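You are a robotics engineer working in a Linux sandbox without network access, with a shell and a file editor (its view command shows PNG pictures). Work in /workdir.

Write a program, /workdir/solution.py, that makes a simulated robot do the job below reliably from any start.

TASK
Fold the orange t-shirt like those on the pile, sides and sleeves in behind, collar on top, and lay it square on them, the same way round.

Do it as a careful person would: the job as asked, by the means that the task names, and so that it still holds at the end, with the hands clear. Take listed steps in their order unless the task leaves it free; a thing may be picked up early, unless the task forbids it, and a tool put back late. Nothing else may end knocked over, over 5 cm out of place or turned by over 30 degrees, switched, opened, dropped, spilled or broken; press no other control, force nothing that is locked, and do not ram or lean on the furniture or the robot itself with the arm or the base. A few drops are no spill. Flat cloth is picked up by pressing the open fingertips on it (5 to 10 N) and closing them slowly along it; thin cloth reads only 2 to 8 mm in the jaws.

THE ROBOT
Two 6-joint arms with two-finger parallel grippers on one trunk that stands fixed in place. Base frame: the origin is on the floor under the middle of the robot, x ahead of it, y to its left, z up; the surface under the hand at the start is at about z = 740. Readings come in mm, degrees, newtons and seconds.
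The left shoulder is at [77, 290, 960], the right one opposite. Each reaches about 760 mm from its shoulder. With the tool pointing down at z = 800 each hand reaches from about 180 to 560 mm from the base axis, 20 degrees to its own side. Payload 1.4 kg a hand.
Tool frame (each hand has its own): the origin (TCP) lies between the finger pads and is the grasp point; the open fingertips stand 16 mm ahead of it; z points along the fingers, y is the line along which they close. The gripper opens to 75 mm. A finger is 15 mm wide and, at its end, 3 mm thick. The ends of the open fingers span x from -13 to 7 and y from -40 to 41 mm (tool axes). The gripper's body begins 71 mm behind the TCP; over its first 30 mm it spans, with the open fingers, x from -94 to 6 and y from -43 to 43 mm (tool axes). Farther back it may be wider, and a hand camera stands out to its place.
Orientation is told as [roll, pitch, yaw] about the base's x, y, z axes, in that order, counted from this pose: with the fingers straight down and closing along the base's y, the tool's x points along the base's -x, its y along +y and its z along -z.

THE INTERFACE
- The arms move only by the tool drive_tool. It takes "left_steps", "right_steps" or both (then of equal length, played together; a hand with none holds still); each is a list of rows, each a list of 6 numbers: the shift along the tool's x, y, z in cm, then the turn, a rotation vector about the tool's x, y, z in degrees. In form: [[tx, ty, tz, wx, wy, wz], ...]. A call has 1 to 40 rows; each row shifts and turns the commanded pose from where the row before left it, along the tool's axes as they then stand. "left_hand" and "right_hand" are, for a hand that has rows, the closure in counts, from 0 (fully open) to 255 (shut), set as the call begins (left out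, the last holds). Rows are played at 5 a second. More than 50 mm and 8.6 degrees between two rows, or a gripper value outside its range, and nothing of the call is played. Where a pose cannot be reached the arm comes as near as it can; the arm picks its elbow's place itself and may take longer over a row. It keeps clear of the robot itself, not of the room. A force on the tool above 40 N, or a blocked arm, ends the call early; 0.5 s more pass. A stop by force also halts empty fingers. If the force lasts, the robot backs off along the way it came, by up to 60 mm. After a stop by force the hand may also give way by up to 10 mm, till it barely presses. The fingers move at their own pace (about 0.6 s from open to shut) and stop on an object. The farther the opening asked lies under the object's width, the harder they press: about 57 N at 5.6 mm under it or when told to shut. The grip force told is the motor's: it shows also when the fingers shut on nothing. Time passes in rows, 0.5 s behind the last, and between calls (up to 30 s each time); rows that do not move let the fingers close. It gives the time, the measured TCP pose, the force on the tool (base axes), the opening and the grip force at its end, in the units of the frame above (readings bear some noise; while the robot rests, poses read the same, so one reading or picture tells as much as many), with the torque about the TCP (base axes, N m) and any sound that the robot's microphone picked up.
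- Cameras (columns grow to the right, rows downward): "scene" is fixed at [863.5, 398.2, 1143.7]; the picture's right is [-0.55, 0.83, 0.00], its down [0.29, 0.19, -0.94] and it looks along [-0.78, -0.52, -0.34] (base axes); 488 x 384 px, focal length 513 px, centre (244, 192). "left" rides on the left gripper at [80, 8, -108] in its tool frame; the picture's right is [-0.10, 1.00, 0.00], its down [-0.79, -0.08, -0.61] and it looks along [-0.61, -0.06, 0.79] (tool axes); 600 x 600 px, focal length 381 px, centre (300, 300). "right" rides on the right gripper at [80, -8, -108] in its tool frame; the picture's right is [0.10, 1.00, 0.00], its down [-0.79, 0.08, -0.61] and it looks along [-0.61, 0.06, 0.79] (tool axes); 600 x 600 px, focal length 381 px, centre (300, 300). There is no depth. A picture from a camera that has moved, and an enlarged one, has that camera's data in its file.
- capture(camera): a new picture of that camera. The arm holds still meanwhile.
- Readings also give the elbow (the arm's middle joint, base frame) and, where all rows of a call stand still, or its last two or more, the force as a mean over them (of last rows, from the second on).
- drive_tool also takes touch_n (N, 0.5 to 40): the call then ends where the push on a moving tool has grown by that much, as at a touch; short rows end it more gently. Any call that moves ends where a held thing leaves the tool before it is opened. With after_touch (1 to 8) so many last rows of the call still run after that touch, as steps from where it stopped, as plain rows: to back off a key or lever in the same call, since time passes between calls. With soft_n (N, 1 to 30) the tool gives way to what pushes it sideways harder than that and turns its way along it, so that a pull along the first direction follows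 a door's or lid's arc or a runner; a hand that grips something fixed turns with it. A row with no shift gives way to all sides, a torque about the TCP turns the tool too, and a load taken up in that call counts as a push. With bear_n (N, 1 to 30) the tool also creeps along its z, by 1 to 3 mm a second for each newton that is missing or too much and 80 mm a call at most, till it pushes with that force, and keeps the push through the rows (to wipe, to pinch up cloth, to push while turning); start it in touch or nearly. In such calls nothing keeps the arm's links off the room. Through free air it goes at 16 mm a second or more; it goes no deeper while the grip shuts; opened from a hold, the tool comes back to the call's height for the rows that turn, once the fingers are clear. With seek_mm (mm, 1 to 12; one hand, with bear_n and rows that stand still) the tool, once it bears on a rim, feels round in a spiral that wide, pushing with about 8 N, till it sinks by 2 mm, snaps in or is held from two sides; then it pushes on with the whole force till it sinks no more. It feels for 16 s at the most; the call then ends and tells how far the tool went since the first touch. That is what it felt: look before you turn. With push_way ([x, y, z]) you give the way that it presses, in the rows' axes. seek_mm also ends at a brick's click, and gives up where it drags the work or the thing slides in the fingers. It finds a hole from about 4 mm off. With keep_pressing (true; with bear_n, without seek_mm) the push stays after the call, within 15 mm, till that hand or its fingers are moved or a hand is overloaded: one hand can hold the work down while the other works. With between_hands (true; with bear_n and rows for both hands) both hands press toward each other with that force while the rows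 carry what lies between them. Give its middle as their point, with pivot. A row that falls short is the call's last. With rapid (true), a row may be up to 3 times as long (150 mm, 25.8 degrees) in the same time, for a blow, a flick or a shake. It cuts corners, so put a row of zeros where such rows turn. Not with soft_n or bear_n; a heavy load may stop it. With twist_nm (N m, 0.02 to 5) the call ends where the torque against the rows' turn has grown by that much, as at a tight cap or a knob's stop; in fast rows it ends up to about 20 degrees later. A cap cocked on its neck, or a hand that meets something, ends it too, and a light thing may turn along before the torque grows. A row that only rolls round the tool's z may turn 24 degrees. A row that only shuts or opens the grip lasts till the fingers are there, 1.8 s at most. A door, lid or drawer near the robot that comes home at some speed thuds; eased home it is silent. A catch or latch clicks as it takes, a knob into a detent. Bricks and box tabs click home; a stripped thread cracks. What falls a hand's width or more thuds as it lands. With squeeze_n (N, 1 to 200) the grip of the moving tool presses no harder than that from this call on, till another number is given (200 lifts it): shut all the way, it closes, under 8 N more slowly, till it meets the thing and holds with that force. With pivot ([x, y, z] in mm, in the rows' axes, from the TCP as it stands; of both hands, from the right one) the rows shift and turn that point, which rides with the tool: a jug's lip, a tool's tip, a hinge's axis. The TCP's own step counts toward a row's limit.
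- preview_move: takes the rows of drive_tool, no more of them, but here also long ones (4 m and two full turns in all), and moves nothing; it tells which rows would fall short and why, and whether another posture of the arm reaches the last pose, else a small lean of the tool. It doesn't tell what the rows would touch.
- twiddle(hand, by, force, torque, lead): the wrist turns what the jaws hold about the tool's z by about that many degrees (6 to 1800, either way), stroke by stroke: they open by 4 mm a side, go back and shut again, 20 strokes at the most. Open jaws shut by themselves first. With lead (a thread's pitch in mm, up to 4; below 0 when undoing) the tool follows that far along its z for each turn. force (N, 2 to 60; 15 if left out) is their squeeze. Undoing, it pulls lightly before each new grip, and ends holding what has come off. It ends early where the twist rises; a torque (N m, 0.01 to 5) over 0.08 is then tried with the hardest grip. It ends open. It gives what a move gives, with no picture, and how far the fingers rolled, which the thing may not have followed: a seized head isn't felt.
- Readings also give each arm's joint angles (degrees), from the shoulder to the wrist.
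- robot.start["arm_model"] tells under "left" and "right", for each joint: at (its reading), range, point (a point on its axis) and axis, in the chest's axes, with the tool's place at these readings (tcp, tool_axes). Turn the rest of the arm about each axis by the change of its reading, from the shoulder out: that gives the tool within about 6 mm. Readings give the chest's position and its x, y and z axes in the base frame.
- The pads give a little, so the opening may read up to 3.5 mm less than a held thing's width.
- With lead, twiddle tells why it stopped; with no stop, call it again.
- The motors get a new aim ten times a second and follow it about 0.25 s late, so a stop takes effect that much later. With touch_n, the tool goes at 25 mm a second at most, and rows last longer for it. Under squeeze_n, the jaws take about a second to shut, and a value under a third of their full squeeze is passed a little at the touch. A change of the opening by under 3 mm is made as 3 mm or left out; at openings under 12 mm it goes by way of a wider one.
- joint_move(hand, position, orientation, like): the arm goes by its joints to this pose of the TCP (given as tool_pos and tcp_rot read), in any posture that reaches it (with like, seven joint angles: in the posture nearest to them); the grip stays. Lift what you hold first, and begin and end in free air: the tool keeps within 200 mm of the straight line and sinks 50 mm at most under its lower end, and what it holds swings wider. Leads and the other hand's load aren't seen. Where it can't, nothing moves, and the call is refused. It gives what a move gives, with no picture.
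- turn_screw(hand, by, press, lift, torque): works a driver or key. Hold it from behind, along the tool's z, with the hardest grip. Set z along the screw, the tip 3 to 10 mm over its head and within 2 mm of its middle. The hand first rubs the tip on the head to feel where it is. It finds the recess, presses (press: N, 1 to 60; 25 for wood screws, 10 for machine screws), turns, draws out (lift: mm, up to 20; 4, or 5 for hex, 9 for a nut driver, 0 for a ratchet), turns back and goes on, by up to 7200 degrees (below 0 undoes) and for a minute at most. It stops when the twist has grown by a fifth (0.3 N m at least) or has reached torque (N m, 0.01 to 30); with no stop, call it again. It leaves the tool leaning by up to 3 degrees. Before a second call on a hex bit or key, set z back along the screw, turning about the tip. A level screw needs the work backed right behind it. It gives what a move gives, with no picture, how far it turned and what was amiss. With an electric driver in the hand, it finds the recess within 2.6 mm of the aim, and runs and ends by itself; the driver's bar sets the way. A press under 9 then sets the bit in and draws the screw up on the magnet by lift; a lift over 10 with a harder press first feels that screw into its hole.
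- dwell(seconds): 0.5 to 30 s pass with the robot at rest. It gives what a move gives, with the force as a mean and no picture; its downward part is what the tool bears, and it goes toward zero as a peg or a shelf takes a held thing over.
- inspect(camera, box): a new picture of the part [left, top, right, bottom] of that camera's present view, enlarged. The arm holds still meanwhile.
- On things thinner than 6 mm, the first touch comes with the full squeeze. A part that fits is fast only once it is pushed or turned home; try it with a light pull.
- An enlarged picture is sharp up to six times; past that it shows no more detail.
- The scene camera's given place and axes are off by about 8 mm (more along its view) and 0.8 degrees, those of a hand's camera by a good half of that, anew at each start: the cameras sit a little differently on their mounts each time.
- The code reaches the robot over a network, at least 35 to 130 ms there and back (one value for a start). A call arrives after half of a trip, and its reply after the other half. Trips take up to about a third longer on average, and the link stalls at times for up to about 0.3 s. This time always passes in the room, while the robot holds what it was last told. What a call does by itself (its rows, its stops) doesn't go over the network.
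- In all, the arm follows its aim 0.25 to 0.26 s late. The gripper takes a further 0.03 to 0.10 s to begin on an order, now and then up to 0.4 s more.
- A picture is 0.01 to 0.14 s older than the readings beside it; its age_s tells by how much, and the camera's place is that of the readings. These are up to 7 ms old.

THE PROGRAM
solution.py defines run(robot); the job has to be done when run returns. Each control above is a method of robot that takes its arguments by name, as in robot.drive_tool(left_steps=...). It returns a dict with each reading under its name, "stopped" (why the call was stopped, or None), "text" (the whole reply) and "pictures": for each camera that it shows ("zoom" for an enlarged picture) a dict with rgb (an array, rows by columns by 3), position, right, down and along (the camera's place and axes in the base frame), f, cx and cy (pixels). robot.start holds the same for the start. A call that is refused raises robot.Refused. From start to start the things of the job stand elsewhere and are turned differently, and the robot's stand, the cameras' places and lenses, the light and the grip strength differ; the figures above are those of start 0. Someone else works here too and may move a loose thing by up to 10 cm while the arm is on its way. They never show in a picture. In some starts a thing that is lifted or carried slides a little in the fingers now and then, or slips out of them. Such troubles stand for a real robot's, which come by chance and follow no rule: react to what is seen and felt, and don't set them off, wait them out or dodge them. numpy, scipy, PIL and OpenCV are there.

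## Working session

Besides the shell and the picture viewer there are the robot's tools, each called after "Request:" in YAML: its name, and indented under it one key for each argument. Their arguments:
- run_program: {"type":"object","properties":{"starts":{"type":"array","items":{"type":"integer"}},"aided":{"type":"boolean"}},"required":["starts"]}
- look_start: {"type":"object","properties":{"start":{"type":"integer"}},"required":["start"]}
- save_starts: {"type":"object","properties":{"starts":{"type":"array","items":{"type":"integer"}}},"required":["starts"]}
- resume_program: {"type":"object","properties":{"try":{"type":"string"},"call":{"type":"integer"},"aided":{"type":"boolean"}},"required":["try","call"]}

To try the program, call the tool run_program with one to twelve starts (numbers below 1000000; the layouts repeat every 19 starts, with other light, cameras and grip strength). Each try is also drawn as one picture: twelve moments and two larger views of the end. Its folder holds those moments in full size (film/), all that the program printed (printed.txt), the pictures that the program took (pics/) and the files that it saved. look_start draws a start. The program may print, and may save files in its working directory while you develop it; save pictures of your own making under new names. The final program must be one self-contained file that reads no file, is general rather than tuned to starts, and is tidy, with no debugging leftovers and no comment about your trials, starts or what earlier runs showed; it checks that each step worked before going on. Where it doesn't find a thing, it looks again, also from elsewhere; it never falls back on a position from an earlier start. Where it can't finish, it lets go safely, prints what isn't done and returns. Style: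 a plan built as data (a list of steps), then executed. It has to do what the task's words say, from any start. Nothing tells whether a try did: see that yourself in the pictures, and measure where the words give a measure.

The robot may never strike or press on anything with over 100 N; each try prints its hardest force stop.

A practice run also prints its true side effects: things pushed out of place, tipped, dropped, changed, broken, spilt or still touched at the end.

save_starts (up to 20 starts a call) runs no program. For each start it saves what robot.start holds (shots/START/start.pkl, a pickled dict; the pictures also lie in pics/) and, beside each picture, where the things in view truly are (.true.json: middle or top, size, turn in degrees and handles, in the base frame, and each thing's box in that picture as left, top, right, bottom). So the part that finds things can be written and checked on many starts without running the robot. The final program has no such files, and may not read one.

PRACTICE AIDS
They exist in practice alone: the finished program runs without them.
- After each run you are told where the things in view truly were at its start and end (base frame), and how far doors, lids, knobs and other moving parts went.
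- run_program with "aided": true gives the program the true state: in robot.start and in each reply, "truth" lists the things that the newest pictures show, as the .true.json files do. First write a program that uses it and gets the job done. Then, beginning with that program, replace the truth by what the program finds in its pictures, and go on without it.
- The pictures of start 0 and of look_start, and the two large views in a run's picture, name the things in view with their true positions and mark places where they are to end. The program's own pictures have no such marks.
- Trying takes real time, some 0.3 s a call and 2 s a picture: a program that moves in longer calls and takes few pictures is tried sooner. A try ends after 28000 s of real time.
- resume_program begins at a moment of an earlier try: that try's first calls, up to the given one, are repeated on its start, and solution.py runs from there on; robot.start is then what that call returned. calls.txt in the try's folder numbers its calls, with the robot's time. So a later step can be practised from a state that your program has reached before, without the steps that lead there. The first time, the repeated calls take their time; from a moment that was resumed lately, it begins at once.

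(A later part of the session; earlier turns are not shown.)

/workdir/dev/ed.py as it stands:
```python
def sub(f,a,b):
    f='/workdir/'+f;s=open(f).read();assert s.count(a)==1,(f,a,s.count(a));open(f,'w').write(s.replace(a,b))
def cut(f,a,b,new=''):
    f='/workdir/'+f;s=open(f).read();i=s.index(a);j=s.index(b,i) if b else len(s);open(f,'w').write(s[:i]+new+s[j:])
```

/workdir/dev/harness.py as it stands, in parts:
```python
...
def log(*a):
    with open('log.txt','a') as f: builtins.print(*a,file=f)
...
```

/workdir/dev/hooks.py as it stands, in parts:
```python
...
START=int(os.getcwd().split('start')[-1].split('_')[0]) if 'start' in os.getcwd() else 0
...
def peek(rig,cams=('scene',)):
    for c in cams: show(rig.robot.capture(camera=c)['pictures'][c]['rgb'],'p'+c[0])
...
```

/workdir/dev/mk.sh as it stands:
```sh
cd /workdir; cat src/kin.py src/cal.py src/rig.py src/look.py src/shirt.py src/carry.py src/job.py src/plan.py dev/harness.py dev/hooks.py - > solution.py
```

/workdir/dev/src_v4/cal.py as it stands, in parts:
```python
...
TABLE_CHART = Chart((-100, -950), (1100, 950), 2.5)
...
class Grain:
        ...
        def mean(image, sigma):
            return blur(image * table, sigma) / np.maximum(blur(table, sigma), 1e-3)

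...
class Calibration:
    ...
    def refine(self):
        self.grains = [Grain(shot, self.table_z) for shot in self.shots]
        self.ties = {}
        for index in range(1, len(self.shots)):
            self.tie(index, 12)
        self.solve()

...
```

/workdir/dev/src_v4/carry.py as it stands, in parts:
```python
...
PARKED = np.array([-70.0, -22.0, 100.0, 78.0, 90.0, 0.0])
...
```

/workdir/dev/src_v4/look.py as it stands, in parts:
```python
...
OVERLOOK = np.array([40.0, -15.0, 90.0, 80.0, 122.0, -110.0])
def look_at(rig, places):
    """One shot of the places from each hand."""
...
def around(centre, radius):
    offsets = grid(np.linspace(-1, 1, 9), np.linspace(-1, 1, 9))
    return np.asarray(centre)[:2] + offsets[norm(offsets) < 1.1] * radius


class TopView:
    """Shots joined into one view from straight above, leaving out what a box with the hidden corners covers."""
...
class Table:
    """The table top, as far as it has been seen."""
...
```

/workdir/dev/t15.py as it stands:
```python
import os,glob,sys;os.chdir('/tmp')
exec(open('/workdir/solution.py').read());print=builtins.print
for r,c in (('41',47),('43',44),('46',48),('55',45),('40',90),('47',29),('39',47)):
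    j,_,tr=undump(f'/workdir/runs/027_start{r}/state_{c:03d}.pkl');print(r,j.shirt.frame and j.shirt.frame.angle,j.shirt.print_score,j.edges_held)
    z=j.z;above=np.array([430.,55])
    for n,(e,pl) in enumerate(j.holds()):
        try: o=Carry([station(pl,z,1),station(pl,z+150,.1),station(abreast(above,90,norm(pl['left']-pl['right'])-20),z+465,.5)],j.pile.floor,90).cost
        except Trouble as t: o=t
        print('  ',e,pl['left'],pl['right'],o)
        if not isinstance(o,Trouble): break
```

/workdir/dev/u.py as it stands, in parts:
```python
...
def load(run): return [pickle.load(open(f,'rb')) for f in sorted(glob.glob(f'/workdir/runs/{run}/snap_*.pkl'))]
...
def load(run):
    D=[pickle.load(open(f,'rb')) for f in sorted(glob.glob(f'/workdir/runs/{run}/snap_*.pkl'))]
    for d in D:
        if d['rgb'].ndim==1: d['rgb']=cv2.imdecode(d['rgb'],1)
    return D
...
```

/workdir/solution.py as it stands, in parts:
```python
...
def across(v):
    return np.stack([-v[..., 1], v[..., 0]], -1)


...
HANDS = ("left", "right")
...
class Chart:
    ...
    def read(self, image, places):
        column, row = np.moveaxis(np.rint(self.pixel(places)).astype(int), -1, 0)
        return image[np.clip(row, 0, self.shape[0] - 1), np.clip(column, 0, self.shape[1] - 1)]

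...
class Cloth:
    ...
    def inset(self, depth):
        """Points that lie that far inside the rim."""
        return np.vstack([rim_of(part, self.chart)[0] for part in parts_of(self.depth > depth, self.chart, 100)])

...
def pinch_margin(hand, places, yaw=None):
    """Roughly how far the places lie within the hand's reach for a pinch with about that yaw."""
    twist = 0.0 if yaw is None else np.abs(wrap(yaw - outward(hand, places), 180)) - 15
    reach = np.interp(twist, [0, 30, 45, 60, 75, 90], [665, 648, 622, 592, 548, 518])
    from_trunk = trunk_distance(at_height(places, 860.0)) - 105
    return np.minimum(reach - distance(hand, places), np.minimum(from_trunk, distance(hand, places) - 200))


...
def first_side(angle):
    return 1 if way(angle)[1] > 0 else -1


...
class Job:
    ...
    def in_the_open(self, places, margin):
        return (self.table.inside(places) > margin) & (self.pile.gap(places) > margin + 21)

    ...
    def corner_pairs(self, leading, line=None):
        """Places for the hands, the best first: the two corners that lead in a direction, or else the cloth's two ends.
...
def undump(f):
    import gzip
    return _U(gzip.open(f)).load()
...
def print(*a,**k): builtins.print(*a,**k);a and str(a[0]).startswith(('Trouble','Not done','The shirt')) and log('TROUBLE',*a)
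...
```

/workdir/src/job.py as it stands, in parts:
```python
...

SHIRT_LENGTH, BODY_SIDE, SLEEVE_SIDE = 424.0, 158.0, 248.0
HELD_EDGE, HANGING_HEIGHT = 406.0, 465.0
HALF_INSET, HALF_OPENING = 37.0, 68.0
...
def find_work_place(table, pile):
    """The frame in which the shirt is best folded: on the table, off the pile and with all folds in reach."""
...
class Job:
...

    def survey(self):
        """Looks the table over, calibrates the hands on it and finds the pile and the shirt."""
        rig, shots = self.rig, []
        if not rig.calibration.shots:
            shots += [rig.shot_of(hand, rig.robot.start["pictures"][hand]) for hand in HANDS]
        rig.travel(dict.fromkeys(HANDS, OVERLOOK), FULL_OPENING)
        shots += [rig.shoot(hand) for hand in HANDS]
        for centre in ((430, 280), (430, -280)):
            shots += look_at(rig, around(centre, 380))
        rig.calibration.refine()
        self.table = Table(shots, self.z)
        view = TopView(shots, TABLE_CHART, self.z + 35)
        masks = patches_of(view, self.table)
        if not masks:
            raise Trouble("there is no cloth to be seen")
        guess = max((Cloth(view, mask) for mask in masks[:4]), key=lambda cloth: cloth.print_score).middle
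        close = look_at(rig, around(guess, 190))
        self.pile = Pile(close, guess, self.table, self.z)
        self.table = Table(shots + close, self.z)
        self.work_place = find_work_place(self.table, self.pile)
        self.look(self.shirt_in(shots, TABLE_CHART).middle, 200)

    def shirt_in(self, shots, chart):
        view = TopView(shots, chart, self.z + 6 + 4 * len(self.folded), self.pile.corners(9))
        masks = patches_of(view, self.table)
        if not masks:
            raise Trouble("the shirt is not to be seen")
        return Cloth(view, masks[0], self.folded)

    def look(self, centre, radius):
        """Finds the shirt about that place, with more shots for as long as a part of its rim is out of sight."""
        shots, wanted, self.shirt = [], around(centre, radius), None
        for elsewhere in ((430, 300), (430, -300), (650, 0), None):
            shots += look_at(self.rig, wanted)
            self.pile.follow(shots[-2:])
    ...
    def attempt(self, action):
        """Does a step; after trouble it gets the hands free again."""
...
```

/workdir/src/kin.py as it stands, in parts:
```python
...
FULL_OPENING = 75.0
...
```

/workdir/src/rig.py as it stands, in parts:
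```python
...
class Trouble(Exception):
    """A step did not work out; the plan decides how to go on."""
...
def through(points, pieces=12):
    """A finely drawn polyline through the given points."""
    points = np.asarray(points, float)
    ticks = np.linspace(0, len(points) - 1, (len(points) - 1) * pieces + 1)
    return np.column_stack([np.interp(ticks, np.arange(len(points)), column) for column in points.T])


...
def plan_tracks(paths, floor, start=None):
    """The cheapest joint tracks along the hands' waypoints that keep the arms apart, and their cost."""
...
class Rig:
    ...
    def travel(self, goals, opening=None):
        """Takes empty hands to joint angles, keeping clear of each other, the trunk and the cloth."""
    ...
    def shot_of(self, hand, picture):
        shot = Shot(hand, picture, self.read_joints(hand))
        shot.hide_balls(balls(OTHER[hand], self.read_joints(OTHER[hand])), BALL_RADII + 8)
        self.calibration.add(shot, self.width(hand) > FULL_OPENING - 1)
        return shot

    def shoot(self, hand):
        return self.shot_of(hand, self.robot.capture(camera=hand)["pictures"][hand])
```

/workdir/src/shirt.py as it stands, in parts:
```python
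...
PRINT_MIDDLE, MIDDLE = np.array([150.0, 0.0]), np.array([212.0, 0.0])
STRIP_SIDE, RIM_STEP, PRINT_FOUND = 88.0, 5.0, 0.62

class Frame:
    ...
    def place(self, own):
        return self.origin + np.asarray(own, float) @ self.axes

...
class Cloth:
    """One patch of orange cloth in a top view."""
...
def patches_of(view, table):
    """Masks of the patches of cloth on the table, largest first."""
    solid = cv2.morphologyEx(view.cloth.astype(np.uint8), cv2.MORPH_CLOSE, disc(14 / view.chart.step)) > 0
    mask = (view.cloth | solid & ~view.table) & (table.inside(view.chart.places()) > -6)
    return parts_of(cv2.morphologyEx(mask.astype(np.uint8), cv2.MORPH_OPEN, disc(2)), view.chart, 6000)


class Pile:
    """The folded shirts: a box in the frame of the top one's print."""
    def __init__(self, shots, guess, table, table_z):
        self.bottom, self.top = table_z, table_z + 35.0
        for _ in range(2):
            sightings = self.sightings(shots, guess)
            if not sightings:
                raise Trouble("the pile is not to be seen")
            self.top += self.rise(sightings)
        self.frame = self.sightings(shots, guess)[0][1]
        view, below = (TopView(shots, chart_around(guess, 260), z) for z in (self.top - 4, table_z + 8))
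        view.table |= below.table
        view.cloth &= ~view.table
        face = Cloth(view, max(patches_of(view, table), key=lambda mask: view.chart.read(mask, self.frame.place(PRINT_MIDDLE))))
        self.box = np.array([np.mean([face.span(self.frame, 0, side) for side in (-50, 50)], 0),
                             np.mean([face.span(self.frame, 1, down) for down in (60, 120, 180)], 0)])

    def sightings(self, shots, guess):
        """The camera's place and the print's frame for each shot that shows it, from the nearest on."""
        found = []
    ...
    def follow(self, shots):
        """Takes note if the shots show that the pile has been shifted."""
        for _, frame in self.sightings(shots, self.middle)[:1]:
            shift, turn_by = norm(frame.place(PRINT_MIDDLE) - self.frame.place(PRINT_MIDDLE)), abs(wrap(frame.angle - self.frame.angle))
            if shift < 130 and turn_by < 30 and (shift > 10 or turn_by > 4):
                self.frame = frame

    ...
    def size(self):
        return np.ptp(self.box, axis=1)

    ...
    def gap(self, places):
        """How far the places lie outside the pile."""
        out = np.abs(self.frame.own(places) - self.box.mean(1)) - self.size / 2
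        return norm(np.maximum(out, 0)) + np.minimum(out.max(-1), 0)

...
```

```bash
cd /workdir; cat src/cal.py | head -150; cat dev/views.py dev/fake.py dev/fin.py
```

```text
# ---------------------------------------------------------------- pictures and self-calibration

TABLE_Z = 740.0
GRIPPER_IN_VIEW = np.array([[0, 600], [0, 395], [150, 228], [238, 228], [238, 405], [355, 405], [355, 228],
                            [450, 228], [600, 395], [600, 600]])
FINGER_ENDS = np.array([[5.5, -39.3, 16.0], [5.5, 39.3, 16.0]]) + TCP


def colours(rgb):
    """Masks of orange cloth and of the green table top."""
    r, g, b = cv2.split(blur(rgb, 0.8))
    return (r > 1.4 * g) & (r > 2.0 * b) & (r > 35), (g > 1.15 * r + 3) & (g > 0.8 * b) & (g > 25)


def find_fingertips(rgb):
    cloth, table = colours(rgb)
    found = {}
    for finger, left in enumerate((140, 350)):
        other = (~(cloth | table))[215:315, left:left + 110].astype(np.uint8)
        other = cv2.morphologyEx(other, cv2.MORPH_OPEN, np.ones((3, 3), np.uint8))
        rows, columns = np.nonzero(other)
        if not len(rows) or not 10 < rows.min() < 78:
            continue
        top = rows.min()
        if all(4 < other[top + k].sum() < 14 + k for k in (6, 12, 20)) and np.ptp(columns[rows < top + 20]) < 34:
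            found[finger] = np.array([left + columns[rows < top + 5].mean() + 0.5, 215.0 + top])
    return found


class Chart:
    """A raster over a level rectangle: rows run toward the robot, columns to its right."""

    def __init__(self, low, high, step):
        self.high, self.step = np.asarray(high, float), step
        self.shape = tuple(int(n) for n in (self.high - low) / step)

    def places(self):
        return self.high - np.moveaxis(np.indices(self.shape, np.float32), 0, -1) * self.step

    def place(self, pixels):
        return self.high - np.asarray(pixels, float)[..., ::-1] * self.step

    def pixel(self, places):
        return ((self.high - np.asarray(places, float)[..., :2]) / self.step)[..., ::-1]

    def read(self, image, places):
        column, row = np.moveaxis(np.rint(self.pixel(places)).astype(int), -1, 0)
        return image[np.clip(row, 0, self.shape[0] - 1), np.clip(column, 0, self.shape[1] - 1)]

    def fill(self, polygon):
        corners = np.rint(self.pixel(polygon) * 8).astype(np.int32)
        return cv2.fillPoly(np.zeros(self.shape, np.uint8), [corners], 1, shift=3) > 0


TABLE_CHART = Chart((-100, -950), (1100, 950), 2.5)


def gravity_load(hand, joints):
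    """Rough torque of the arm's own weight on each joint (N m)."""
    nudged = joints + np.r_[np.eye(6), -np.eye(6)] * 0.5
    _, elbow, wrist, centre, axes = links(hand, nudged)
    energy = 9.81e-3 * (1.1 * elbow[:, 2] + wrist[:, 2] + (centre + axes @ [9.0, 0.0, 56.0])[:, 2])
    return (energy[:6] - energy[6:]) / math.radians(1)


def error_terms(hand, joints):
    """Linear map from zero offsets, sag and play to the error of each joint's reading."""
    load = gravity_load(hand, joints)
    return np.hstack([np.eye(6), -np.diag(load), -np.diag(np.tanh(load / 0.06))])


class Shot:
    """A hand camera's picture, with the best known place of the camera."""

    def __init__(self, hand, picture, joints):
        self.hand, self.joints, self.rgb = hand, joints, np.asarray(picture["rgb"], np.uint8)
        self.focal, self.centre = picture["f"], np.array([picture["cx"], picture["cy"]])
        self.position = np.array(picture["position"], float)
        self.axes = np.column_stack([picture["right"], picture["down"], picture["along"]])
        wrist, tool = pose_of(hand, joints, np.zeros(3))
        self.mount = tool.T @ (self.position - wrist), tool.T @ self.axes
        self.terms = error_terms(hand, joints)
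        self.clear = cv2.fillPoly(np.ones(self.rgb.shape[:2], np.uint8), [GRIPPER_IN_VIEW], 0)

    def camera(self, errors):
        """The camera's place and axes, given errors of the joints (6) and of its mount (6)."""
        wrist, tool = pose_of(self.hand, self.joints + errors[..., :6], np.zeros(3))
        position = wrist + np.einsum("...ij,...j->...i", tool, self.mount[0] + errors[..., 6:9])
        return position, tool @ self.mount[1] @ turn(errors[..., 9:12])

    def pixel(self, points):
        v = (points - self.position) @ self.axes
        return v[..., :2] / np.maximum(v[..., 2:], 1.0) * self.focal + self.centre

    def rays(self, pixels):
        return at_height((pixels - self.centre) / self.focal, 1.0)

    def place(self, pixels, z):
        v = self.rays(pixels) @ self.axes.T
        return self.position[:2] + v[..., :2] * (z - self.position[2]) / np.minimum(v[..., 2:], -1e-3)

    def laid_on(self, chart, z, *images):
        """The images as they would lie on a level plane at that height."""
        frame = np.column_stack([[0, -chart.step, 0], [-chart.step, 0, 0], at_height(chart.high, z) - self.position])
        lens = np.array([[self.focal, 0, self.centre[0] - 0.5], [0, self.focal, self.centre[1] - 0.5], [0, 0, 1]])
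        return [cv2.warpPerspective(image, lens @ self.axes.T @ frame, chart.shape[::-1],
                                    flags=cv2.INTER_LINEAR | cv2.WARP_INVERSE_MAP) for image in images]

    def hide_balls(self, centres, radii):
        depths = (centres - self.position) @ self.axes[:, 2]
        sizes = self.focal * radii * norm(centres - self.position) / np.maximum(depths, 1.0) ** 2
        for pixel, size, depth in zip(self.pixel(centres), sizes, depths):
            if depth > 60 and np.abs(pixel - self.centre).max() < 1.2 * self.focal:
                cv2.circle(self.clear, tuple(pixel.astype(int).tolist()), int(size), 0, -1)

    def silhouette(self, corners):
        hull = cv2.convexHull(np.clip(self.pixel(corners), -9000, 9000).astype(np.int32))
        return cv2.fillPoly(np.zeros_like(self.clear), [hull], 1) > 0

    def steepness(self):
        """For each pixel, how squarely it looks down; zero on the robot and toward the horizon."""
        size = self.rgb.shape[1::-1]
        pixels = np.stack(np.meshgrid(*(np.arange(5, n, 10) for n in size)), -1)
        down = cv2.resize((-unit(self.rays(pixels)) @ self.axes[2]).astype(np.float32), size)
        return down * (down > 0.3) * self.clear


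class Grain:
    """The mottle of the table top in one shot, seen from above."""
    PATCH = 16

    def __init__(self, shot, z):
        self.position, self.axes = shot.position, shot.axes
        table = cv2.erode((colours(shot.rgb)[1] & (shot.steepness() > 0.4)).astype(np.uint8), disc(4))
        fineness = (shot.position[2] - z) / shot.focal / TABLE_CHART.step
        light = blur(np.log(shot.rgb.sum(2, dtype=np.float32) + 10), max(0.4, 0.5 / fineness))
        light, table = shot.laid_on(TABLE_CHART, z, light, table.astype(np.float32))
        table = (table > 0.99).astype(np.float32)

        def mean(image, sigma):
            return blur(image * table, sigma) / np.maximum(blur(table, sigma), 1e-3)

        mottle = mean(light, 1.0) - mean(light, 3.0)
        table = cv2.erode(table, disc(3))
        self.mottle = mottle * table / (np.sqrt(mean(mottle ** 2, 6.0)) + 1e-3)
        self.usable = cv2.blur(table, (2 * self.PATCH,) * 2) > 0.75
        self.z = z

    def rays(self, pixels):
        v = (at_height(TABLE_CHART.place(pixels), self.z) - self.position) @ self.axes
# usage: views.py RUN size cols [pattern] [starts]
from u import *
run,S,C=sys.argv[1],int(sys.argv[2]),int(sys.argv[3]);pat=sys.argv[4] if len(sys.argv)>4 else 'view_*'
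ims=[]
for d in sorted(glob.glob(f'/workdir/runs/{run}*'),key=lambda s:int(s.split('start')[-1].split('_')[0])):
    st=d.split('start')[-1]
    if len(sys.argv)>5 and st not in sys.argv[5].split(','): continue
    fs=sorted(f for p in pat.split(',') for f in glob.glob(d+'/'+p))
    for f in fs:
        im=cv2.imread(f)[:,:,::-1];k=S/max(im.shape[:2]);im=np.ascontiguousarray(cv2.resize(im,None,fx=k,fy=k,interpolation=cv2.INTER_AREA))
        cv2.putText(im,st+':'+os.path.basename(f)[5:-4],(3,12),0,.4,(255,255,255),1);ims.append(im)
    if os.environ.get('ROWS'):
        while len(ims)%C: ims.append(ims[0]*0)
tile(ims,C)
# offline: work places for all layouts
import os;os.chdir('/tmp')
exec(open('/workdir/solution.py').read());log=print
L={0:(463,-353,1,215),2:(513,-203,1,265),3:(463,-253,1,215),6:(463,-203,1,215),9:(513,-303,1,265),10:(463,-303,1,215),16:(513,-253,1,265),1:(789,-134,46,204),17:(718,-205,46,104),15:(612,113,46,259),11:(148,-577,-44,259)}
def scene_of(k):
    x,y,a,e=L[k];p=Pile.__new__(Pile);p.frame=Frame((x,y),a,(112,0));p.box=np.array([[0,225.],[-92,92]]);p.top,p.bottom=776,740
    t=Table.__new__(Table);t.depth=TABLE_CHART.places()@way(a-1)-e;return t,p
def tile(ims,C,name='a'):
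    ims=list(ims);H=max(i.shape[0] for i in ims);W=max(i.shape[1] for i in ims)
    ims=[cv2.copyMakeBorder(i if i.ndim==3 else np.dstack([i]*3),0,H-i.shape[0]+2,0,W-i.shape[1]+2,cv2.BORDER_CONSTANT) for i in ims]
    while len(ims)%C: ims.append(ims[0]*0)
    cv2.imwrite(f'/workdir/pics/{name}.png',np.vstack([np.hstack(ims[i:i+C]) for i in range(0,len(ims),C)])[:,:,::-1])
def fr(f): return f'{f.place(MIDDLE).round().astype(int)}@{f.angle:.0f}'
def cost(*a):
    try: c=Carry(*a);return f'{c.cost:.0f}'+'s'*(len(c.pinches)-1)
    except Trouble as e: return f'<{e}>'
if __name__=='__main__':
  for k in L:
    t,p=scene_of(k);t0=time.time()
    try: f=find_work_place(t,p)
    except Trouble as e: print(k,e);continue
    print(k,'work',fr(f),round(time.time()-t0,1),end=' ');H=fold_hands(f.angle)
    pl={h:f.place([220,56*SIDE[h]]) for h in HANDS};st=half_fold_way(pl,740);s1=first_side(f.angle)
    ln=lambda f,s:fold_places(f,[[45,76*s],[400,76*s]],H)
    print('x2',cost(side_fold_way(*ln(f,-s1),740),p.floor),'x3',cost(st,p.floor),cost(st+laying_way(st[-1][4],p),p.floor))
    tp=turning_place(t,p,s1);print('   turn',fr(tp))
    for tw in(0,1):
        for w,nh in((250,None),(450,None),(260,H)):
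            g=spreading_places(t,p,w,tw,nh)[0];sw=[station(abreast(np.array([430,50]),90,w),1205)]+spreading_way(g,w,740)
            print('    ',['away','toward'][tw],w,fr(g),cost(sw,p.floor,90,HANDS,{h:joints_for(h,np.array([430,50+SIDE[h]*w/2,1205]),attitude(0,55)) for h in HANDS}),*(['x1']+[cost(carried_fold_way(*ln(a,s),*ln(b,s),740,248+abs(76*s)),p.floor)[:45] for a,b,s in([(g,f,s1)] if tw else [(g,tp,1.66*s1),(tp,f,s1)])] if nh else []),end='')
        print()
# usage: fin.py RUN starts [size] -> crops of the last two shots round the orange blob
from u import *
S=int(sys.argv[3]) if len(sys.argv)>3 else 380
ims=[]
for d in sorted(glob.glob(f'/workdir/runs/{sys.argv[1]}*'),key=lambda s:int(s.split('start')[-1])):
    s=d.split('start')[-1]
    if sys.argv[2]!='all' and s not in sys.argv[2].split(','): continue
    for f in sorted(glob.glob(d+'/shot_*'))[-2:]:
        im=cv2.imread(f);r,g,b=cv2.split(im.astype(np.float32));m=((r>1.4*g)&(r>2*b)&(r>35)).astype(np.uint8)
        n,l,st,c=cv2.connectedComponentsWithStats(m);k=1+st[1:,4].argmax();x,y,w,h=st[k,:4];R=max(w,h)//2+14
        im=cv2.resize(cv2.getRectSubPix(im,(int(2*R),int(2*R)),(x+w/2,y+h/2)),(S,S),interpolation=cv2.INTER_CUBIC);cv2.putText(im,s,(3,14),0,.5,(255,255,255),1);ims.append(im)
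tile(ims,int(sys.argv[4]) if len(sys.argv)>4 else 4)
```

```bash
cd /workdir; python3 dev/t15.py; sed -n '/^def turning_place/,/^def spreading_places/p' dev/src_v4/job.py;  sed -n '/# ---- spreading the shirt out/,/def fold_second_side/p' dev/src_v4/job.py
```

```text
41 86.78781230191333 0.9495291113853455 [None, -1]
   0 [ 455.2 -115.3] [ 673.5 -118.5] the hands would wring the cloth or meet each other
   0 [ 455.2 -115.3] [ 643.8 -122. ] 16.891877411350418
43 88.20666054479 0.9019836187362671 [None, -1]
   0 [ 438.7 -162.1] [ 699.4 -174.9] 29.67341442048653
46 94.76013800440558 0.9398680925369263 [None, -1]
   0 [ 434.2 -169.3] [ 685.9 -168.9] the arms would be in each other's way
   0 [ 422.1 -142.9] [ 685.9 -168.9] 16.975852354843987
55 101.76174159927967 0.9232932925224304 [None, -1]
   0 [472.1   0.5] [656.4 -19.9] 13.783172837829541
40 154.02994190505007 0.8898082971572876 [None, None, None, -1, 0]
   0 [718.1 162.8] [634.9 -23.7] 8.05388297686907
47 None 0.5951176285743713 [None]
   None [632.9  86.6] [577.6 -57.7] 10.37894884223111
39 -20.86105474711269 0.9767913222312927 [None, None]
   1 [669.5 304. ] [315.3 321.8] the hands would wring the cloth or meet each other
   1 [649.4 326.2] [315.3 321.8] the hands would wring the cloth or meet each other
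   1 [672.3 275. ] [315.3 321.8] the hands would wring the cloth or meet each other
   1 [669.5 304. ] [304.1 294. ] the hands would wring the cloth or meet each other
   1 [622.4 331.2] [315.3 321.8] the hands would wring the cloth or meet each other
   1 [649.4 326.2] [304.1 294. ] the hands would wring the cloth or meet each other
   0 [339.1 387.4] [250.8 145. ] 5.6916867351455815
def turning_place(table, pile, side):
    """A frame sideways to the robot, half way round for a shirt whose collar is toward it."""
    def margins_of(at, angle):
        for hand, down in zip(fold_hands(angle), (30, 415)):
            for place in (at(down, FOLD_LINE * side), at(down, TURNING_LINE * side)):
                yield from (pinch_margin(hand, place, angle), table.inside(place) - 30, pile.gap(place) - 45)
            yield from (770 - distance(hand, at(down, -280 * side)), pile.gap(at(down, -150 * side)))

    return best_frames(side * np.arange(70, 101, 10), margins_of)[0][1]


def spreading_places(table, pile, width, toward, next_hands=None):
    # ---- spreading the shirt out

    def band_is_flat(self):
        """Whether the middle band of the shirt, which will show in the end, lies flat with its front up."""
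        shirt, sides = self.shirt, (-56, 0, 56)
        if shirt.frame is None:
            return False
        ends = np.array([shirt.ends(side) for side in sides])
        on_table = self.table.inside(shirt.frame.place([[SHIRT_LENGTH, side] for side in sides])) > 0
        return bool(np.all(np.abs(ends[:, 0] - [5, 11, 5]) < 15) and np.all(np.abs(ends[on_table, 1] - SHIRT_LENGTH - 4) < 24)
                    and norm(shirt.frame.own(shirt.print_frame.place(PRINT_MIDDLE)) - PRINT_MIDDLE) < 20)

    def is_spread(self):
        return self.band_is_flat() and all(self.shirt.edge(side, down) > 112 or side in self.folded
                                           for side in (1, -1) for down in (80, 150, 250, 350))

    def corner_pairs(self, leading):
        """Places for the hands, the best first: the two corners that lead in a direction, or else the cloth's two ends."""
        points = self.shirt.inset(18)
        points = points[(self.table.inside(points) > 14) & (self.pile.gap(points) > 35)]
        lines = points[:, None] - points
        merit = norm(lines) if leading is None else (points[:, None] + points) @ leading + 0.6 * np.abs(lines @ across(leading))
        fits = (np.outer(*(pinch_margin(hand, points) > -8 for hand in HANDS))
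                & (norm(lines) > 150) & (lines[..., 1] > -0.35 * norm(lines)))
        for _ in range(8):
            if fits.any():
                pair = points[list(np.unravel_index(np.where(fits, merit + 0.05 * lines[..., 1], -np.inf).argmax(), fits.shape))]
                fits &= ~np.outer(*(norm(points - place) < 25 for place in pair))
                yield dict(zip(HANDS, pair))

    def pull_taut(self, stop):
        """Moves the hands apart till the cloth pulls on them, and gives the width at which it just hangs straight."""
        rig = self.rig
        widths = np.arange(stop[4], 640, 35)
        carry = Carry([np.r_[stop[:4], width, stop[5:]] for width in widths], self.pile.floor, 90, HANDS, rig.held(HANDS))
        for index, width in enumerate(widths):
            if index:
                carry.go_to(rig, index)
            pull = (rig.force("right") - rig.force("left"))[:2] @ way(stop[3]) / 2
            if pull > 2.6:
                break
        return width - min(45, 9 * max(pull - 1.5, 0))

    def spread(self):
        """Takes the shirt up by its hem, or by the corners that hung lowest, and lays it out with its print on top."""
        rig, shirt, z, floor = self.rig, self.shirt, self.z, self.pile.floor
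        by_hem = shirt.frame is not None and self.hem_holds < 1 + all(shirt.ends(side)[1] > 408 for side in (-110, 0, 110))
        leading = -shirt.frame.up if by_hem else self.trailing
        self.folded, self.trailing, self.hem_holds, self.laid = [], None, by_hem * (self.hem_holds + 1), False
        above = np.array([430.0, self.work_place.place(MIDDLE)[1] / 2])
        try:
            carry = first_carry(([station(places, z, 1), station(places, z + 150, 0.1),
                                  station(abreast(above, 90, norm(places["left"] - places["right"]) - 20), z + HANGING_HEIGHT, 0.5)]
                                 for places in self.corner_pairs(leading)), floor, 90)
        except Trouble:
            return self.fetch()
        top_faces_away = (carry.stations[0, :2] - shirt.middle) @ across(way(carry.stations[0, 3])) > 0
        carry.pick_up(rig, 36)
        carry.go_to(rig, -1)
        width = self.pull_taut(carry.stations[-1])
        frames = spreading_places(self.table, self.pile, width, top_faces_away == shirt.front_up,
                                  fold_hands(self.work_place.angle) if by_hem else None)
        hanging = station(abreast(above, 90, width), z + HANGING_HEIGHT)
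        carry = first_carry(([hanging] + spreading_way(frame, width, z) for frame in frames), floor, 90, HANDS, rig.held(HANDS))
        carry.lay_down(rig, 30)
        first, last = carry.stations[[1, -1], :2]
        self.trailing = unit(first - last)
        self.look(last + 200 * self.trailing, 320)

    # ---- folding

    def side_is_folded(self, side):
        edges = np.array([self.shirt.edge(side, down) for down in range(60, 390, 40)])
        return bool(np.all(np.abs(edges - self.pile.size[1] / 2) < 24))

    def sides_folded(self, count):
        return len(self.folded) >= count

    def fold_side(self):
        """Folds the next side, with its sleeve, in behind; the first fold also takes the shirt to the work place."""
        first, width = first_side(self.work_place.angle), self.pile.size[1] - 4
        if self.folded:
            done = np.mean([self.shirt.edge(first, down) for down in (160, 220, 280)])
            self.tuck_under(-first * (width - done - FOLD_BULGE), None, [first, -first])
        elif abs(wrap(self.shirt.frame.angle - self.work_place.angle)) < 100:
            self.tuck_under(first * (width / 2 - FOLD_BULGE), self.work_place, [first])
        else:
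            self.tuck_under(first * TURNING_LINE, turning_place(self.table, self.pile, first), [])

    def tuck_under(self, out, new_frame, folded):
        """Folds the shirt along a line that far to the left of its middle; those sides should then lie folded."""
        line, hands = np.c_[self.shirt.ends(out) + [22, -24], [out, out]], fold_hands(self.work_place.angle)
        here = fold_places(self.shirt.frame, line, hands)
        try:
            carry = Carry(carried_fold_way(*here, *fold_places(new_frame, line, hands), self.z, SLEEVE_SIDE + abs(out)) if new_frame
                          else side_fold_way(*here, self.z), self.pile.floor)
        except Trouble:
            return self.spread()
        carry.pick_up(self.rig, 44)
        self.folded, self.trailing, self.hem_holds = [], None, 0
        carry.lay_down(self.rig, 20)
        self.look((new_frame or self.shirt.frame).place(MIDDLE), 290, folded)
        if self.band_is_flat() and all(self.side_is_folded(side) for side in folded):
            self.folded = folded

    def fold_and_lay(self):
        """Lifts the strip by its middle, so that the lower half goes behind, and lays it on the pile."""
        shirt, rig, pile = self.shirt, self.rig, self.pile
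        down = (shirt.ends(0)[1] + 18) / 2
        places = {hand: shirt.frame.place([down, SIDE[hand] * (shirt.edge(SIDE[hand], down) - HALF_INSET)]) for hand in HANDS}
        stations = half_fold_way(places, self.z)
        carry = Carry(stations + laying_way(stations[-1][4], pile), pile.floor)
        carry.pick_up(rig, HALF_OPENING)
        carry.go_to(rig, 2, 140)
        carry.go_to(rig, 3, 140)
        carry.lay_down(rig)
        self.laid = True
        self.final = look_at(rig, around(pile.middle, 190))

    # ---- after trouble

    def fetch(self):
        """Takes the shirt with one hand where both cannot get at it."""
        points = self.shirt.inset(18)
        points = points[(self.table.inside(points) > 14) & (self.pile.gap(points) > 35)]
        if not len(points):
            raise Trouble("no part of the shirt lies free on the table")
        merits = {hand: np.minimum(pinch_margin(hand, points), 40) * 5 + norm(points - self.shirt.middle) for hand in HANDS}
        hand = max(HANDS, key=lambda one: merits[one].max())
        place = points[merits[hand].argmax()]
        Carry([station({hand: place}, self.z + height) for height in (0, 60)], self.pile.floor, 0, (hand,)).pick_up(self.rig, 40)
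        self.draw_out(hand)

    def draw_out(self, hand):
        """Lays what one hand holds out in a line across the work place."""
        rig, middle = self.rig, self.work_place.place(MIDDLE)
        place, onward = pose_of(hand, rig.joints(hand))[0], way(62 * SIDE[hand])
        stops = [(place[:2], place[2] - self.z + 10), (place[:2], 380), (middle - 230 * onward, 500),
                 (middle - 230 * onward, 440), (middle, 220), (middle + 240 * onward, 30)]
        self.folded, self.trailing = [], None
        Carry([station(reachable({hand: spot}, self.z + height), self.z + height) for spot, height in stops],
              self.pile.floor, 0, (hand,), rig.held((hand,))).lay_down(rig, 36)
        self.look(middle, 340)

    def let_go(self, hands):
        rig = self.rig
        rig.set_fingers(hands, 36)
        lifted = {hand: shifted(hand, rig.joints(hand), 50 * UP) for hand in hands}
        if all(slack(joints) > 0 for joints in lifted.values()):
            rig.follow({hand: joints[None] for hand, joints in lifted.items()})

    def recover(self):
        """Puts down whatever the hands still hold, and looks again."""
        rig = self.rig
        holding = [hand for hand in HANDS[::-1] if holds_cloth(rig, hand) and rig.tip(hand)[2] > self.z + 40][:1]
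        self.let_go([hand for hand in HANDS if hand not in holding])
        if holding:
            rig.travel({OTHER[holding[0]]: PARKED})
            self.draw_out(holding[0])
        elif self.work_place:
            self.look(self.work_place.place(MIDDLE), 340)
```

```bash
cd /workdir; cat > dev/t16.py <<'E'
import os,glob,sys;os.chdir('/tmp')
exec(open('/workdir/solution.py').read());print=builtins.print
for r,c in (('41',47),('43',44),('46',48),('55',45)):
    j,_,tr=undump(f'/workdir/runs/027_start{r}/state_{c:03d}.pkl');f=j.shirt.frame
    points=j.shirt.inset(18);points=points[j.in_the_open(points,14)];lines=points[:,None]-points
    leading=f.left;line=f.up*first_side(j.work_place.angle)
    merit=(points[:, None] + points) @ leading + 0.8 * np.abs(lines @ across(leading))
    i=np.unravel_index(merit.argmax(),merit.shape);print(r,j.work_place.angle,points[list(i)],merit.max(),[pinch_margin(h,points[list(i)]) for h in HANDS])
    print(list(j.corner_pairs(leading,line))[:2])
E
python3 dev/t16.py; cd dev; ROWS=1 python3 views.py 027 230 8 'view_*spread*,view_*first*' 41,43,46,55,40,47
```

```text
41 16.0 [[ 380.1  183.5]
 [ 455.2 -115.3]] -594.9064198775906 [array([130.1,  91.7]), array([ 85.2, 205.2])]
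[]
43 16.0 [[ 383.9  129. ]
 [ 438.7 -162.1]] -591.8498436396214 [array([133.9,  67.5]), array([127.4, 188.7])]
[]
46 16.0 [[ 328.    47.5]
 [ 430.5 -166.4]] -568.7662315226439 [array([78. , 69.4]), array([ 78. , 180.5])]
[]
55 16.0 [[349.4 211.4]
 [472.1   0.5]] -662.277229788231 [array([ 99.4, 155.6]), array([ 77.4, 155. ])]
[]
```

View /workdir/pics/a.png

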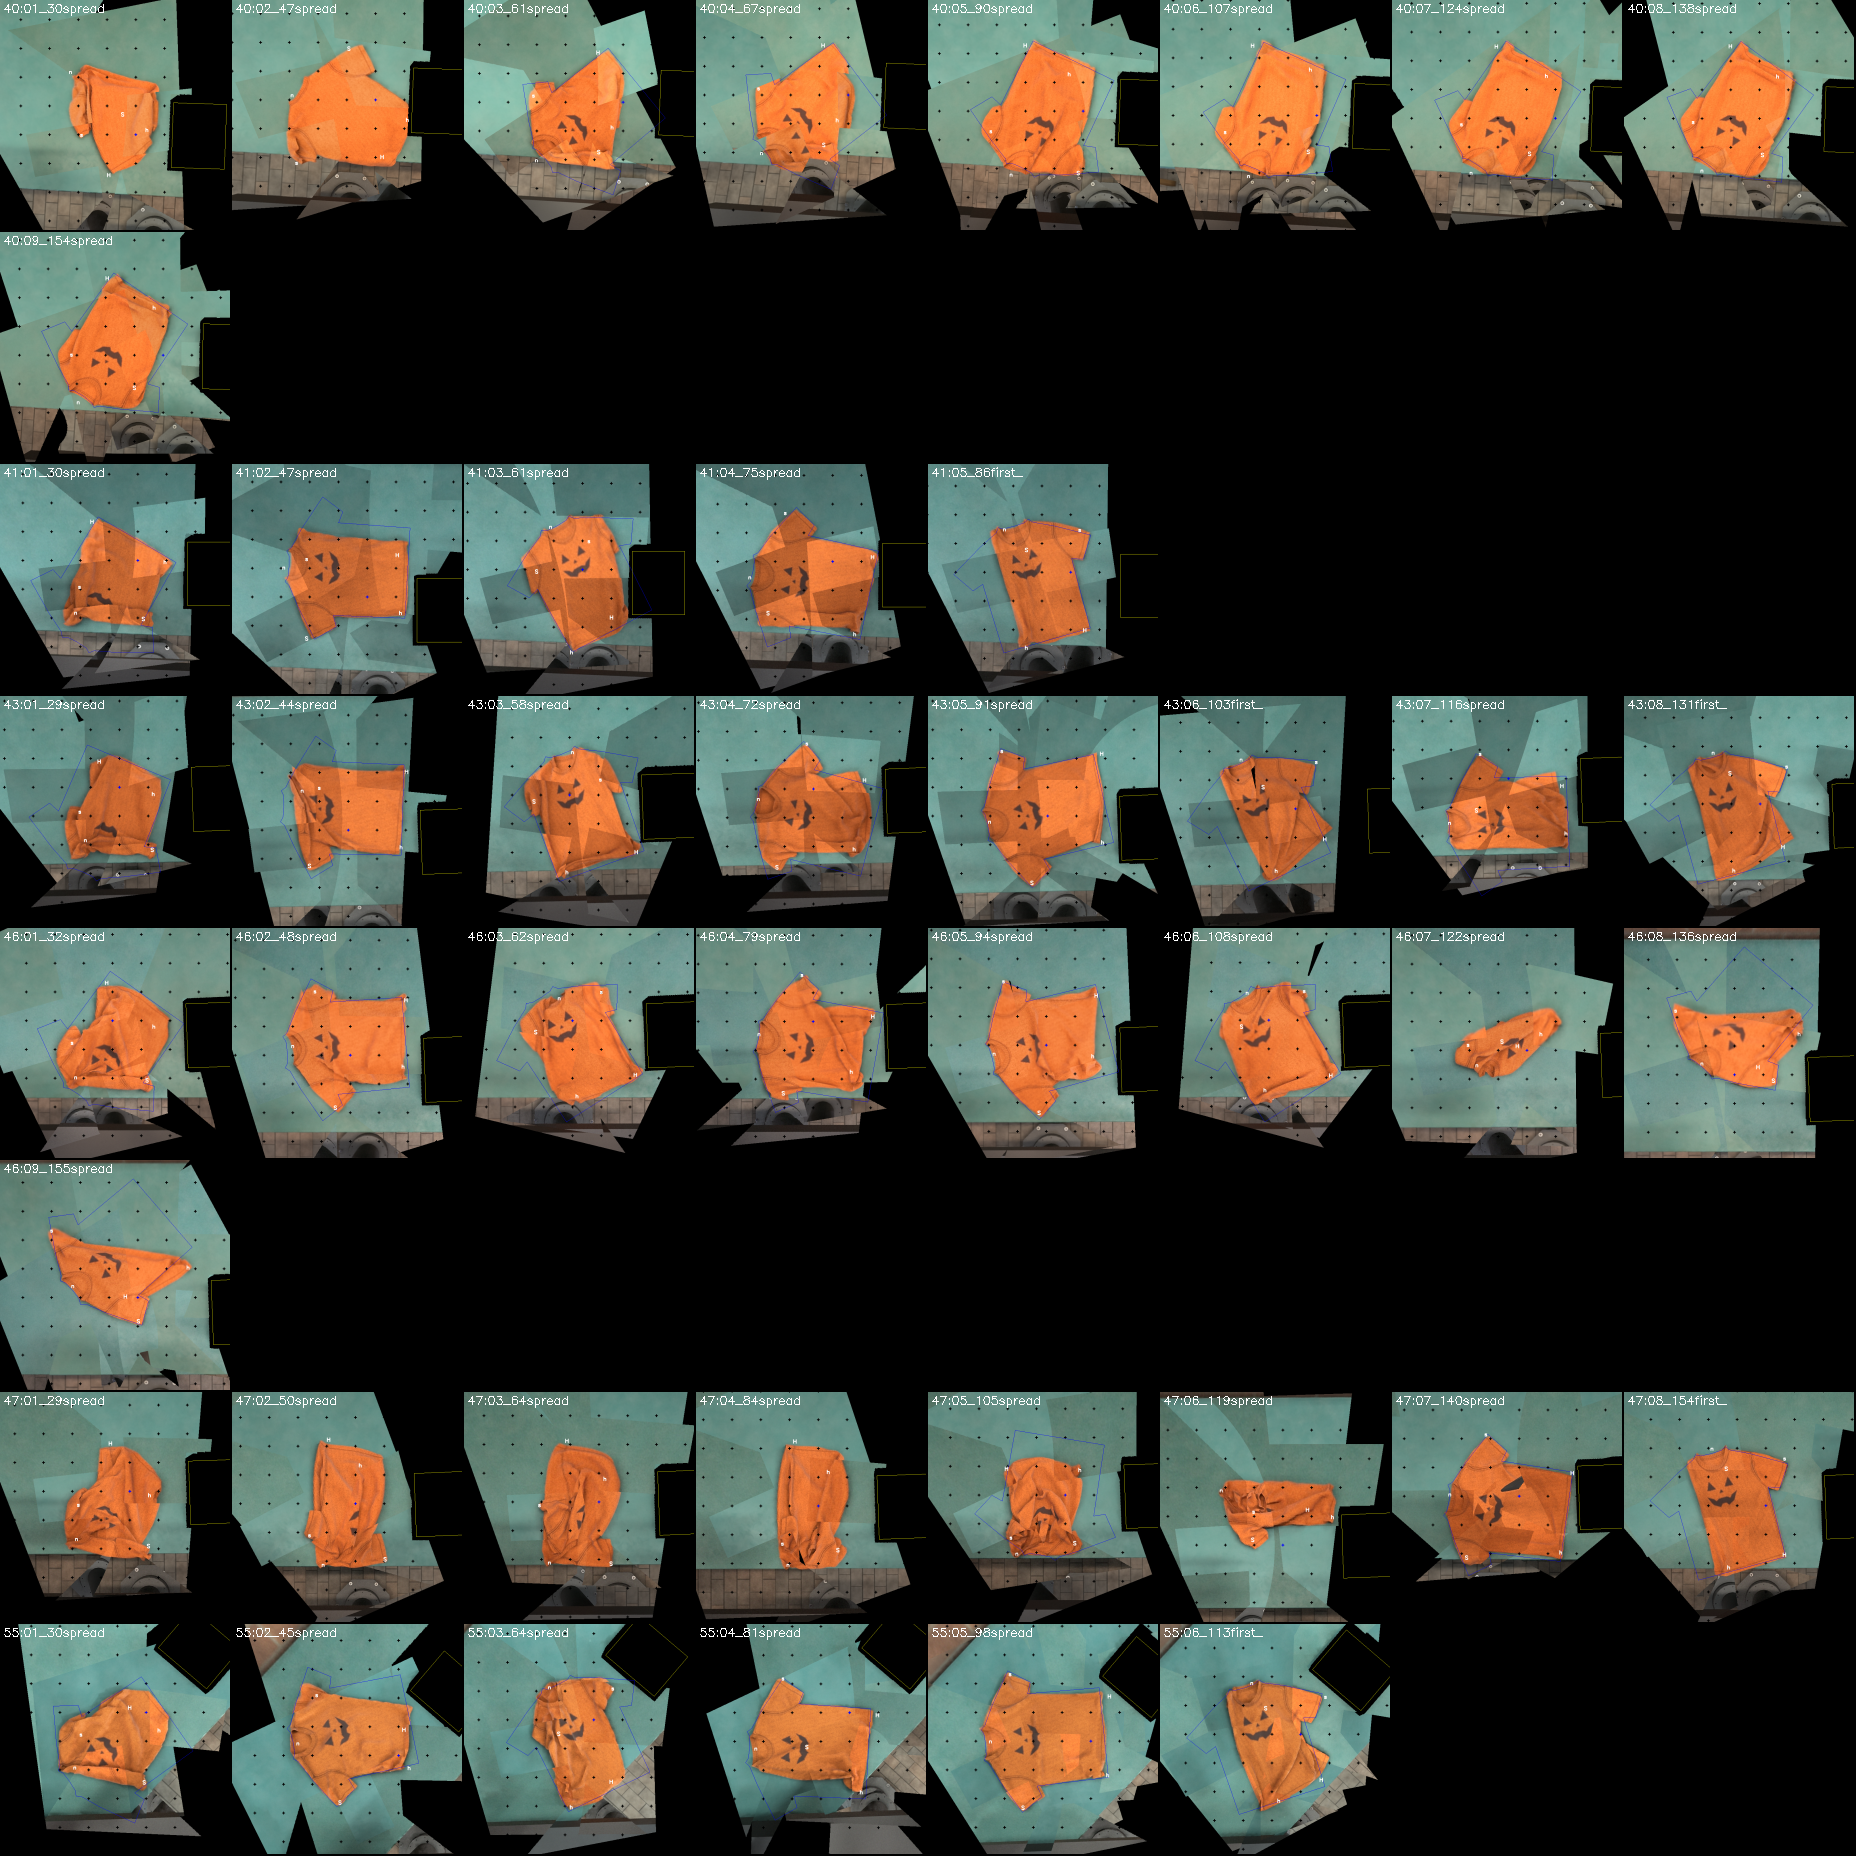

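```bash
cd /workdir; ls shots | head -30; python3 - <<'E'
import json,glob
for s in ('1','11'):
    for f in sorted(glob.glob(f'shots/{s}/pics/*scene*.true.json')):
        print(f);print(json.dumps(json.load(open(f)))[:2500])
E
tail -5 runs/027_start41/log.txt | cut -c1-900; ls runs/027_start41 | head -20
```

```text
0
1
10
11
12
13
14
15
16
17
18
2
3
4
5
6
7
8
9
shots/1/pics/000_scene.true.json
{"time_s": 0.0, "things": [{"name": "orange t-shirt", "centre": [482.0, 164.0, 766.0], "corners": [[530.0, 76.0, 771.0], [605.0, 220.0, 747.0], [394.0, 238.0, 748.0], [406.0, 75.0, 745.0]], "top_z": 813.0, "own_corners": [[495.0, 178.0, 741.0], [429.0, 169.0, 741.0], [387.0, 162.0, 745.0], [576.0, 196.0, 741.0]], "lies_open": 0.24, "neck": [376.0, 208.0, 741.0], "box": [211, 270, 369, 355]}]}
shots/11/pics/000_scene.true.json
{"time_s": 0.0, "things": [{"name": "orange t-shirt", "centre": [415.0, -329.0, 766.0], "corners": [[315.0, -337.0, 771.0], [417.0, -464.0, 747.0], [517.0, -278.0, 748.0], [364.0, -223.0, 745.0]], "top_z": 813.0, "own_corners": [[422.0, -346.0, 741.0], [441.0, -282.0, 741.0], [452.0, -241.0, 745.0], [407.0, -428.0, 741.0]], "lies_open": 0.24, "neck": [498.0, -249.0, 741.0], "box": [291, 262, 450, 359]}, {"name": "folded orange t-shirt", "centre": [150.0, -573.0, 750.0], "size": [189.0, 229.0, 21.0], "yaw": -136.0, "tilt": 0, "foot_top_z": [738.0, 762.0]}]}
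107 real 1297 sim 232.8  | l1 [ 364 -210  806  -90   38] miss [-3  1 -3] F [-0.2  0.3  0.6] w 24.5 | r1 [ 362 -317  803  -90  -30] miss [-1 -2  0] F [ 1.  -0.4 -0.1] w 24.5
108 real 1305 sim 233.8  | l2 [ 358 -210  853  -90   44] miss [3 1 5] F [ 1.4 -2.9  0.5] w 24.3 | r2 [ 361 -318  855  -90  -30] miss [ 1 -2  2] F [ 0.4 -0.3 -1. ] w 24.5
109 real 1311 sim 236.7  | l11 [ 249  -35 1180  -20   22] miss [ 0  0 -1] F [ 1.2 -1.2  1.5] w 75.0 | r11 [ 346 -355 1124 -134  -34] miss [ 0 -2 -1] F [-1.5  0.4 -1. ] w 75.0
FINAL x3 {'name': 'orange t-shirt', 'centre': [450.0, -244.0, 795.0], 'corners': [[364.0, -342.0, 801.0], [573.0, -336.0, 785.0], [550.0, -143.0, 794.0], [347.0, -169.0, 813.0]], 'top_z': 820.0, 'own_corners': [[514.0, -191.0, 799.0], [514.0, -306.0, 784.0], [512.0, -211.0, 785.0], [505.0, -221.0, 789.0]], 'lies_open': 0.31, 'neck': [574.0, -236.0, 783.0]}
PACKET x3 [ 431.4 -272.3] 4.0 ends [ 17. 236.] [  9. 244.] [ 18. 251.] [  8. 242.] [ 12. 239.] edges [-97. 105.] [-96. 113.] [-100.  109.] [-99. 111.] [-90. 112.]
calls.txt
film
film.png
log.txt
pics
printed.txt
shot_001.png
shot_002.png
shot_003.png
shot_004.png
shot_005.png
shot_006.png
shot_007.png
shot_008.png
shot_009.png
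shot_010.png
shot_011.png
shot_012.png
shot_013.png
shot_014.png
```

```bash
cd /workdir; mkdir -p dev/src_v5; cp src/*.py dev/src_v5/; python3 - <<'E'
exec(open('dev/ed.py').read())
cut('src/job.py','    def survey(self):','    def shirt_in(','''    def survey(self):
        """Looks the table over, calibrates the hands on it and finds the pile and the shirt."""
        rig, shots = self.rig, []
        if not rig.calibration.shots:
            shots += [rig.shot_of(hand, rig.robot.start["pictures"][hand]) for hand in HANDS]
        rig.travel(dict.fromkeys(HANDS, OVERLOOK), FULL_OPENING)
        shots += [rig.shoot(hand) for hand in HANDS]
        for ahead, aside in ((430, 280), (200, 600), (750, 200)):
            for side in (1, -1):
                shots += look_at(rig, around((ahead, aside * side), 380))
            rig.calibration.refine()
            self.pile = self.pile_in(shots)
            if self.pile:
                break
        else:
            raise Trouble("the pile is not to be seen")
        self.table = Table(shots, self.z)
        self.work_place = find_work_place(self.table, self.pile)
        self.look(self.shirt_in(shots, TABLE_CHART).middle, 200)

    def pile_in(self, shots):
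        """Adds close shots of one patch of cloth after the other, till one of them proves to be the pile."""
        table, view = Table(shots, self.z), TopView(shots, TABLE_CHART, self.z + 35)
        patches = [Cloth(view, mask) for mask in patches_of(view, table)[:3]]
        for patch in sorted(patches, key=lambda cloth: -cloth.print_score):
            close = look_at(self.rig, around(patch.middle, 190))
            shots += close
            try:
                return Pile(close, patch.middle, Table(shots, self.z), self.z)
            except Trouble:
                continue
        return None

''')
sub('src/shirt.py','''for down in (60, 120, 180)], 0)])
''','''for down in (60, 120, 180)], 0)])
        if not (np.abs(self.gap(face.rim)).mean() < 7 and self.size.max() < 0.62 * SHIRT_LENGTH):
            raise Trouble("this cloth is not folded")
''')
sub('src/shirt.py','STRIP_SIDE, RIM_STEP','SHIRT_LENGTH, BODY_SIDE = 424.0, 158.0\nSTRIP_SIDE, RIM_STEP')
sub('src/job.py','SHIRT_LENGTH, BODY_SIDE, SLEEVE_SIDE = 424.0, 158.0, 248.0\n','')
E
cat > dev/r2.py <<'E'
def run(robot):
    job=Job(robot);job.attempt(Job.survey);rig,p=job.rig,job.pile
    log('gap',p.box)
    f=p.frame;s=1 if START%19==11 else -1
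    a,b=f.place([150,s*130]),f.place([150,s*45])
    st=[np.r_[q,job.z+h,f.angle+90,0,0,3] for q,h in((a,90),(a,9),(b,9),(a,9))]
    tr,c=plan_tracks({'right':np.array([np.r_[x[:4],3] for x in st])},lambda q:job.z+0*q[...,0])
    rig.travel({'left':PARKED,'right':tr['right'][0]},75)
    rig.follow({'right':tr['right'][1:2]})
    try:
        for q in through(tr['right'][1:3],6)[1:]: rig.follow({'right':q[None]},40)
    except Trouble as t: print('Trouble',t)
    peek(rig)
    rig.follow({'right':tr['right'][[3,0]]})
    p.follow(look_at(rig,around(p.middle,190)));log('PILE',p.middle,p.frame.angle)
E
cat dev/r2.py | sh dev/mk.sh
```

```text
(no output)
```

Request:
run_program:
  starts: [0,49]
  aided: true

```text
start 0: the program ran to its end; ended at 40 s after 28 calls; force stops 0; side effects: none; picture: runs/028_start0/film.png
truly, at the start (base frame, mm): orange t-shirt middle [498.0, 46.0, 766.0], its own corners (two of the hem, then the upper outer ends) [[516.0, 40.0, 741.0], [480.0, 96.0, 741.0], [457.0, 132.0, 745.0], [565.0, -26.0, 741.0]], the middle of its top edge [494.0, 161.0, 741.0], 24% lying open; folded orange t-shirt middle [463.0, -353.0, 771.0], turned -89.0 degrees; folded orange t-shirt middle [461.0, -350.0, 750.0], turned -91.0 degrees
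truly, at the end (base frame, mm): orange t-shirt middle [498.0, 46.0, 766.0], its own corners (two of the hem, then the upper outer ends) [[516.0, 40.0, 741.0], [480.0, 96.0, 741.0], [457.0, 132.0, 745.0], [565.0, -26.0, 741.0]], the middle of its top edge [494.0, 161.0, 741.0], 24% lying open; folded orange t-shirt middle [459.0, -303.0, 771.0], turned -88.0 degrees; folded orange t-shirt middle [458.0, -306.0, 750.0], turned -91.0 degrees

start 49: the program ran to its end; ended at 56 s after 37 calls; force stops 0; side effects: none; picture: runs/028_start49/film.png
truly, at the start (base frame, mm): orange t-shirt middle [415.0, -329.0, 766.0], its own corners (two of the hem, then the upper outer ends) [[422.0, -346.0, 741.0], [441.0, -282.0, 741.0], [452.0, -241.0, 745.0], [407.0, -428.0, 741.0]], the middle of its top edge [498.0, -249.0, 741.0], 24% lying open; folded orange t-shirt middle [148.0, -577.0, 771.0], turned -134.0 degrees; folded orange t-shirt middle [150.0, -573.0, 750.0], turned -136.0 degrees
truly, at the end (base frame, mm): orange t-shirt middle [415.0, -329.0, 766.0], its own corners (two of the hem, then the upper outer ends) [[422.0, -346.0, 741.0], [441.0, -282.0, 741.0], [452.0, -241.0, 745.0], [407.0, -428.0, 741.0]], the middle of its top edge [498.0, -249.0, 741.0], 24% lying open; folded orange t-shirt middle [116.0, -603.0, 771.0], turned -138.0 degrees; folded orange t-shirt middle [126.0, -594.0, 750.0], turned -140.0 degrees
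```

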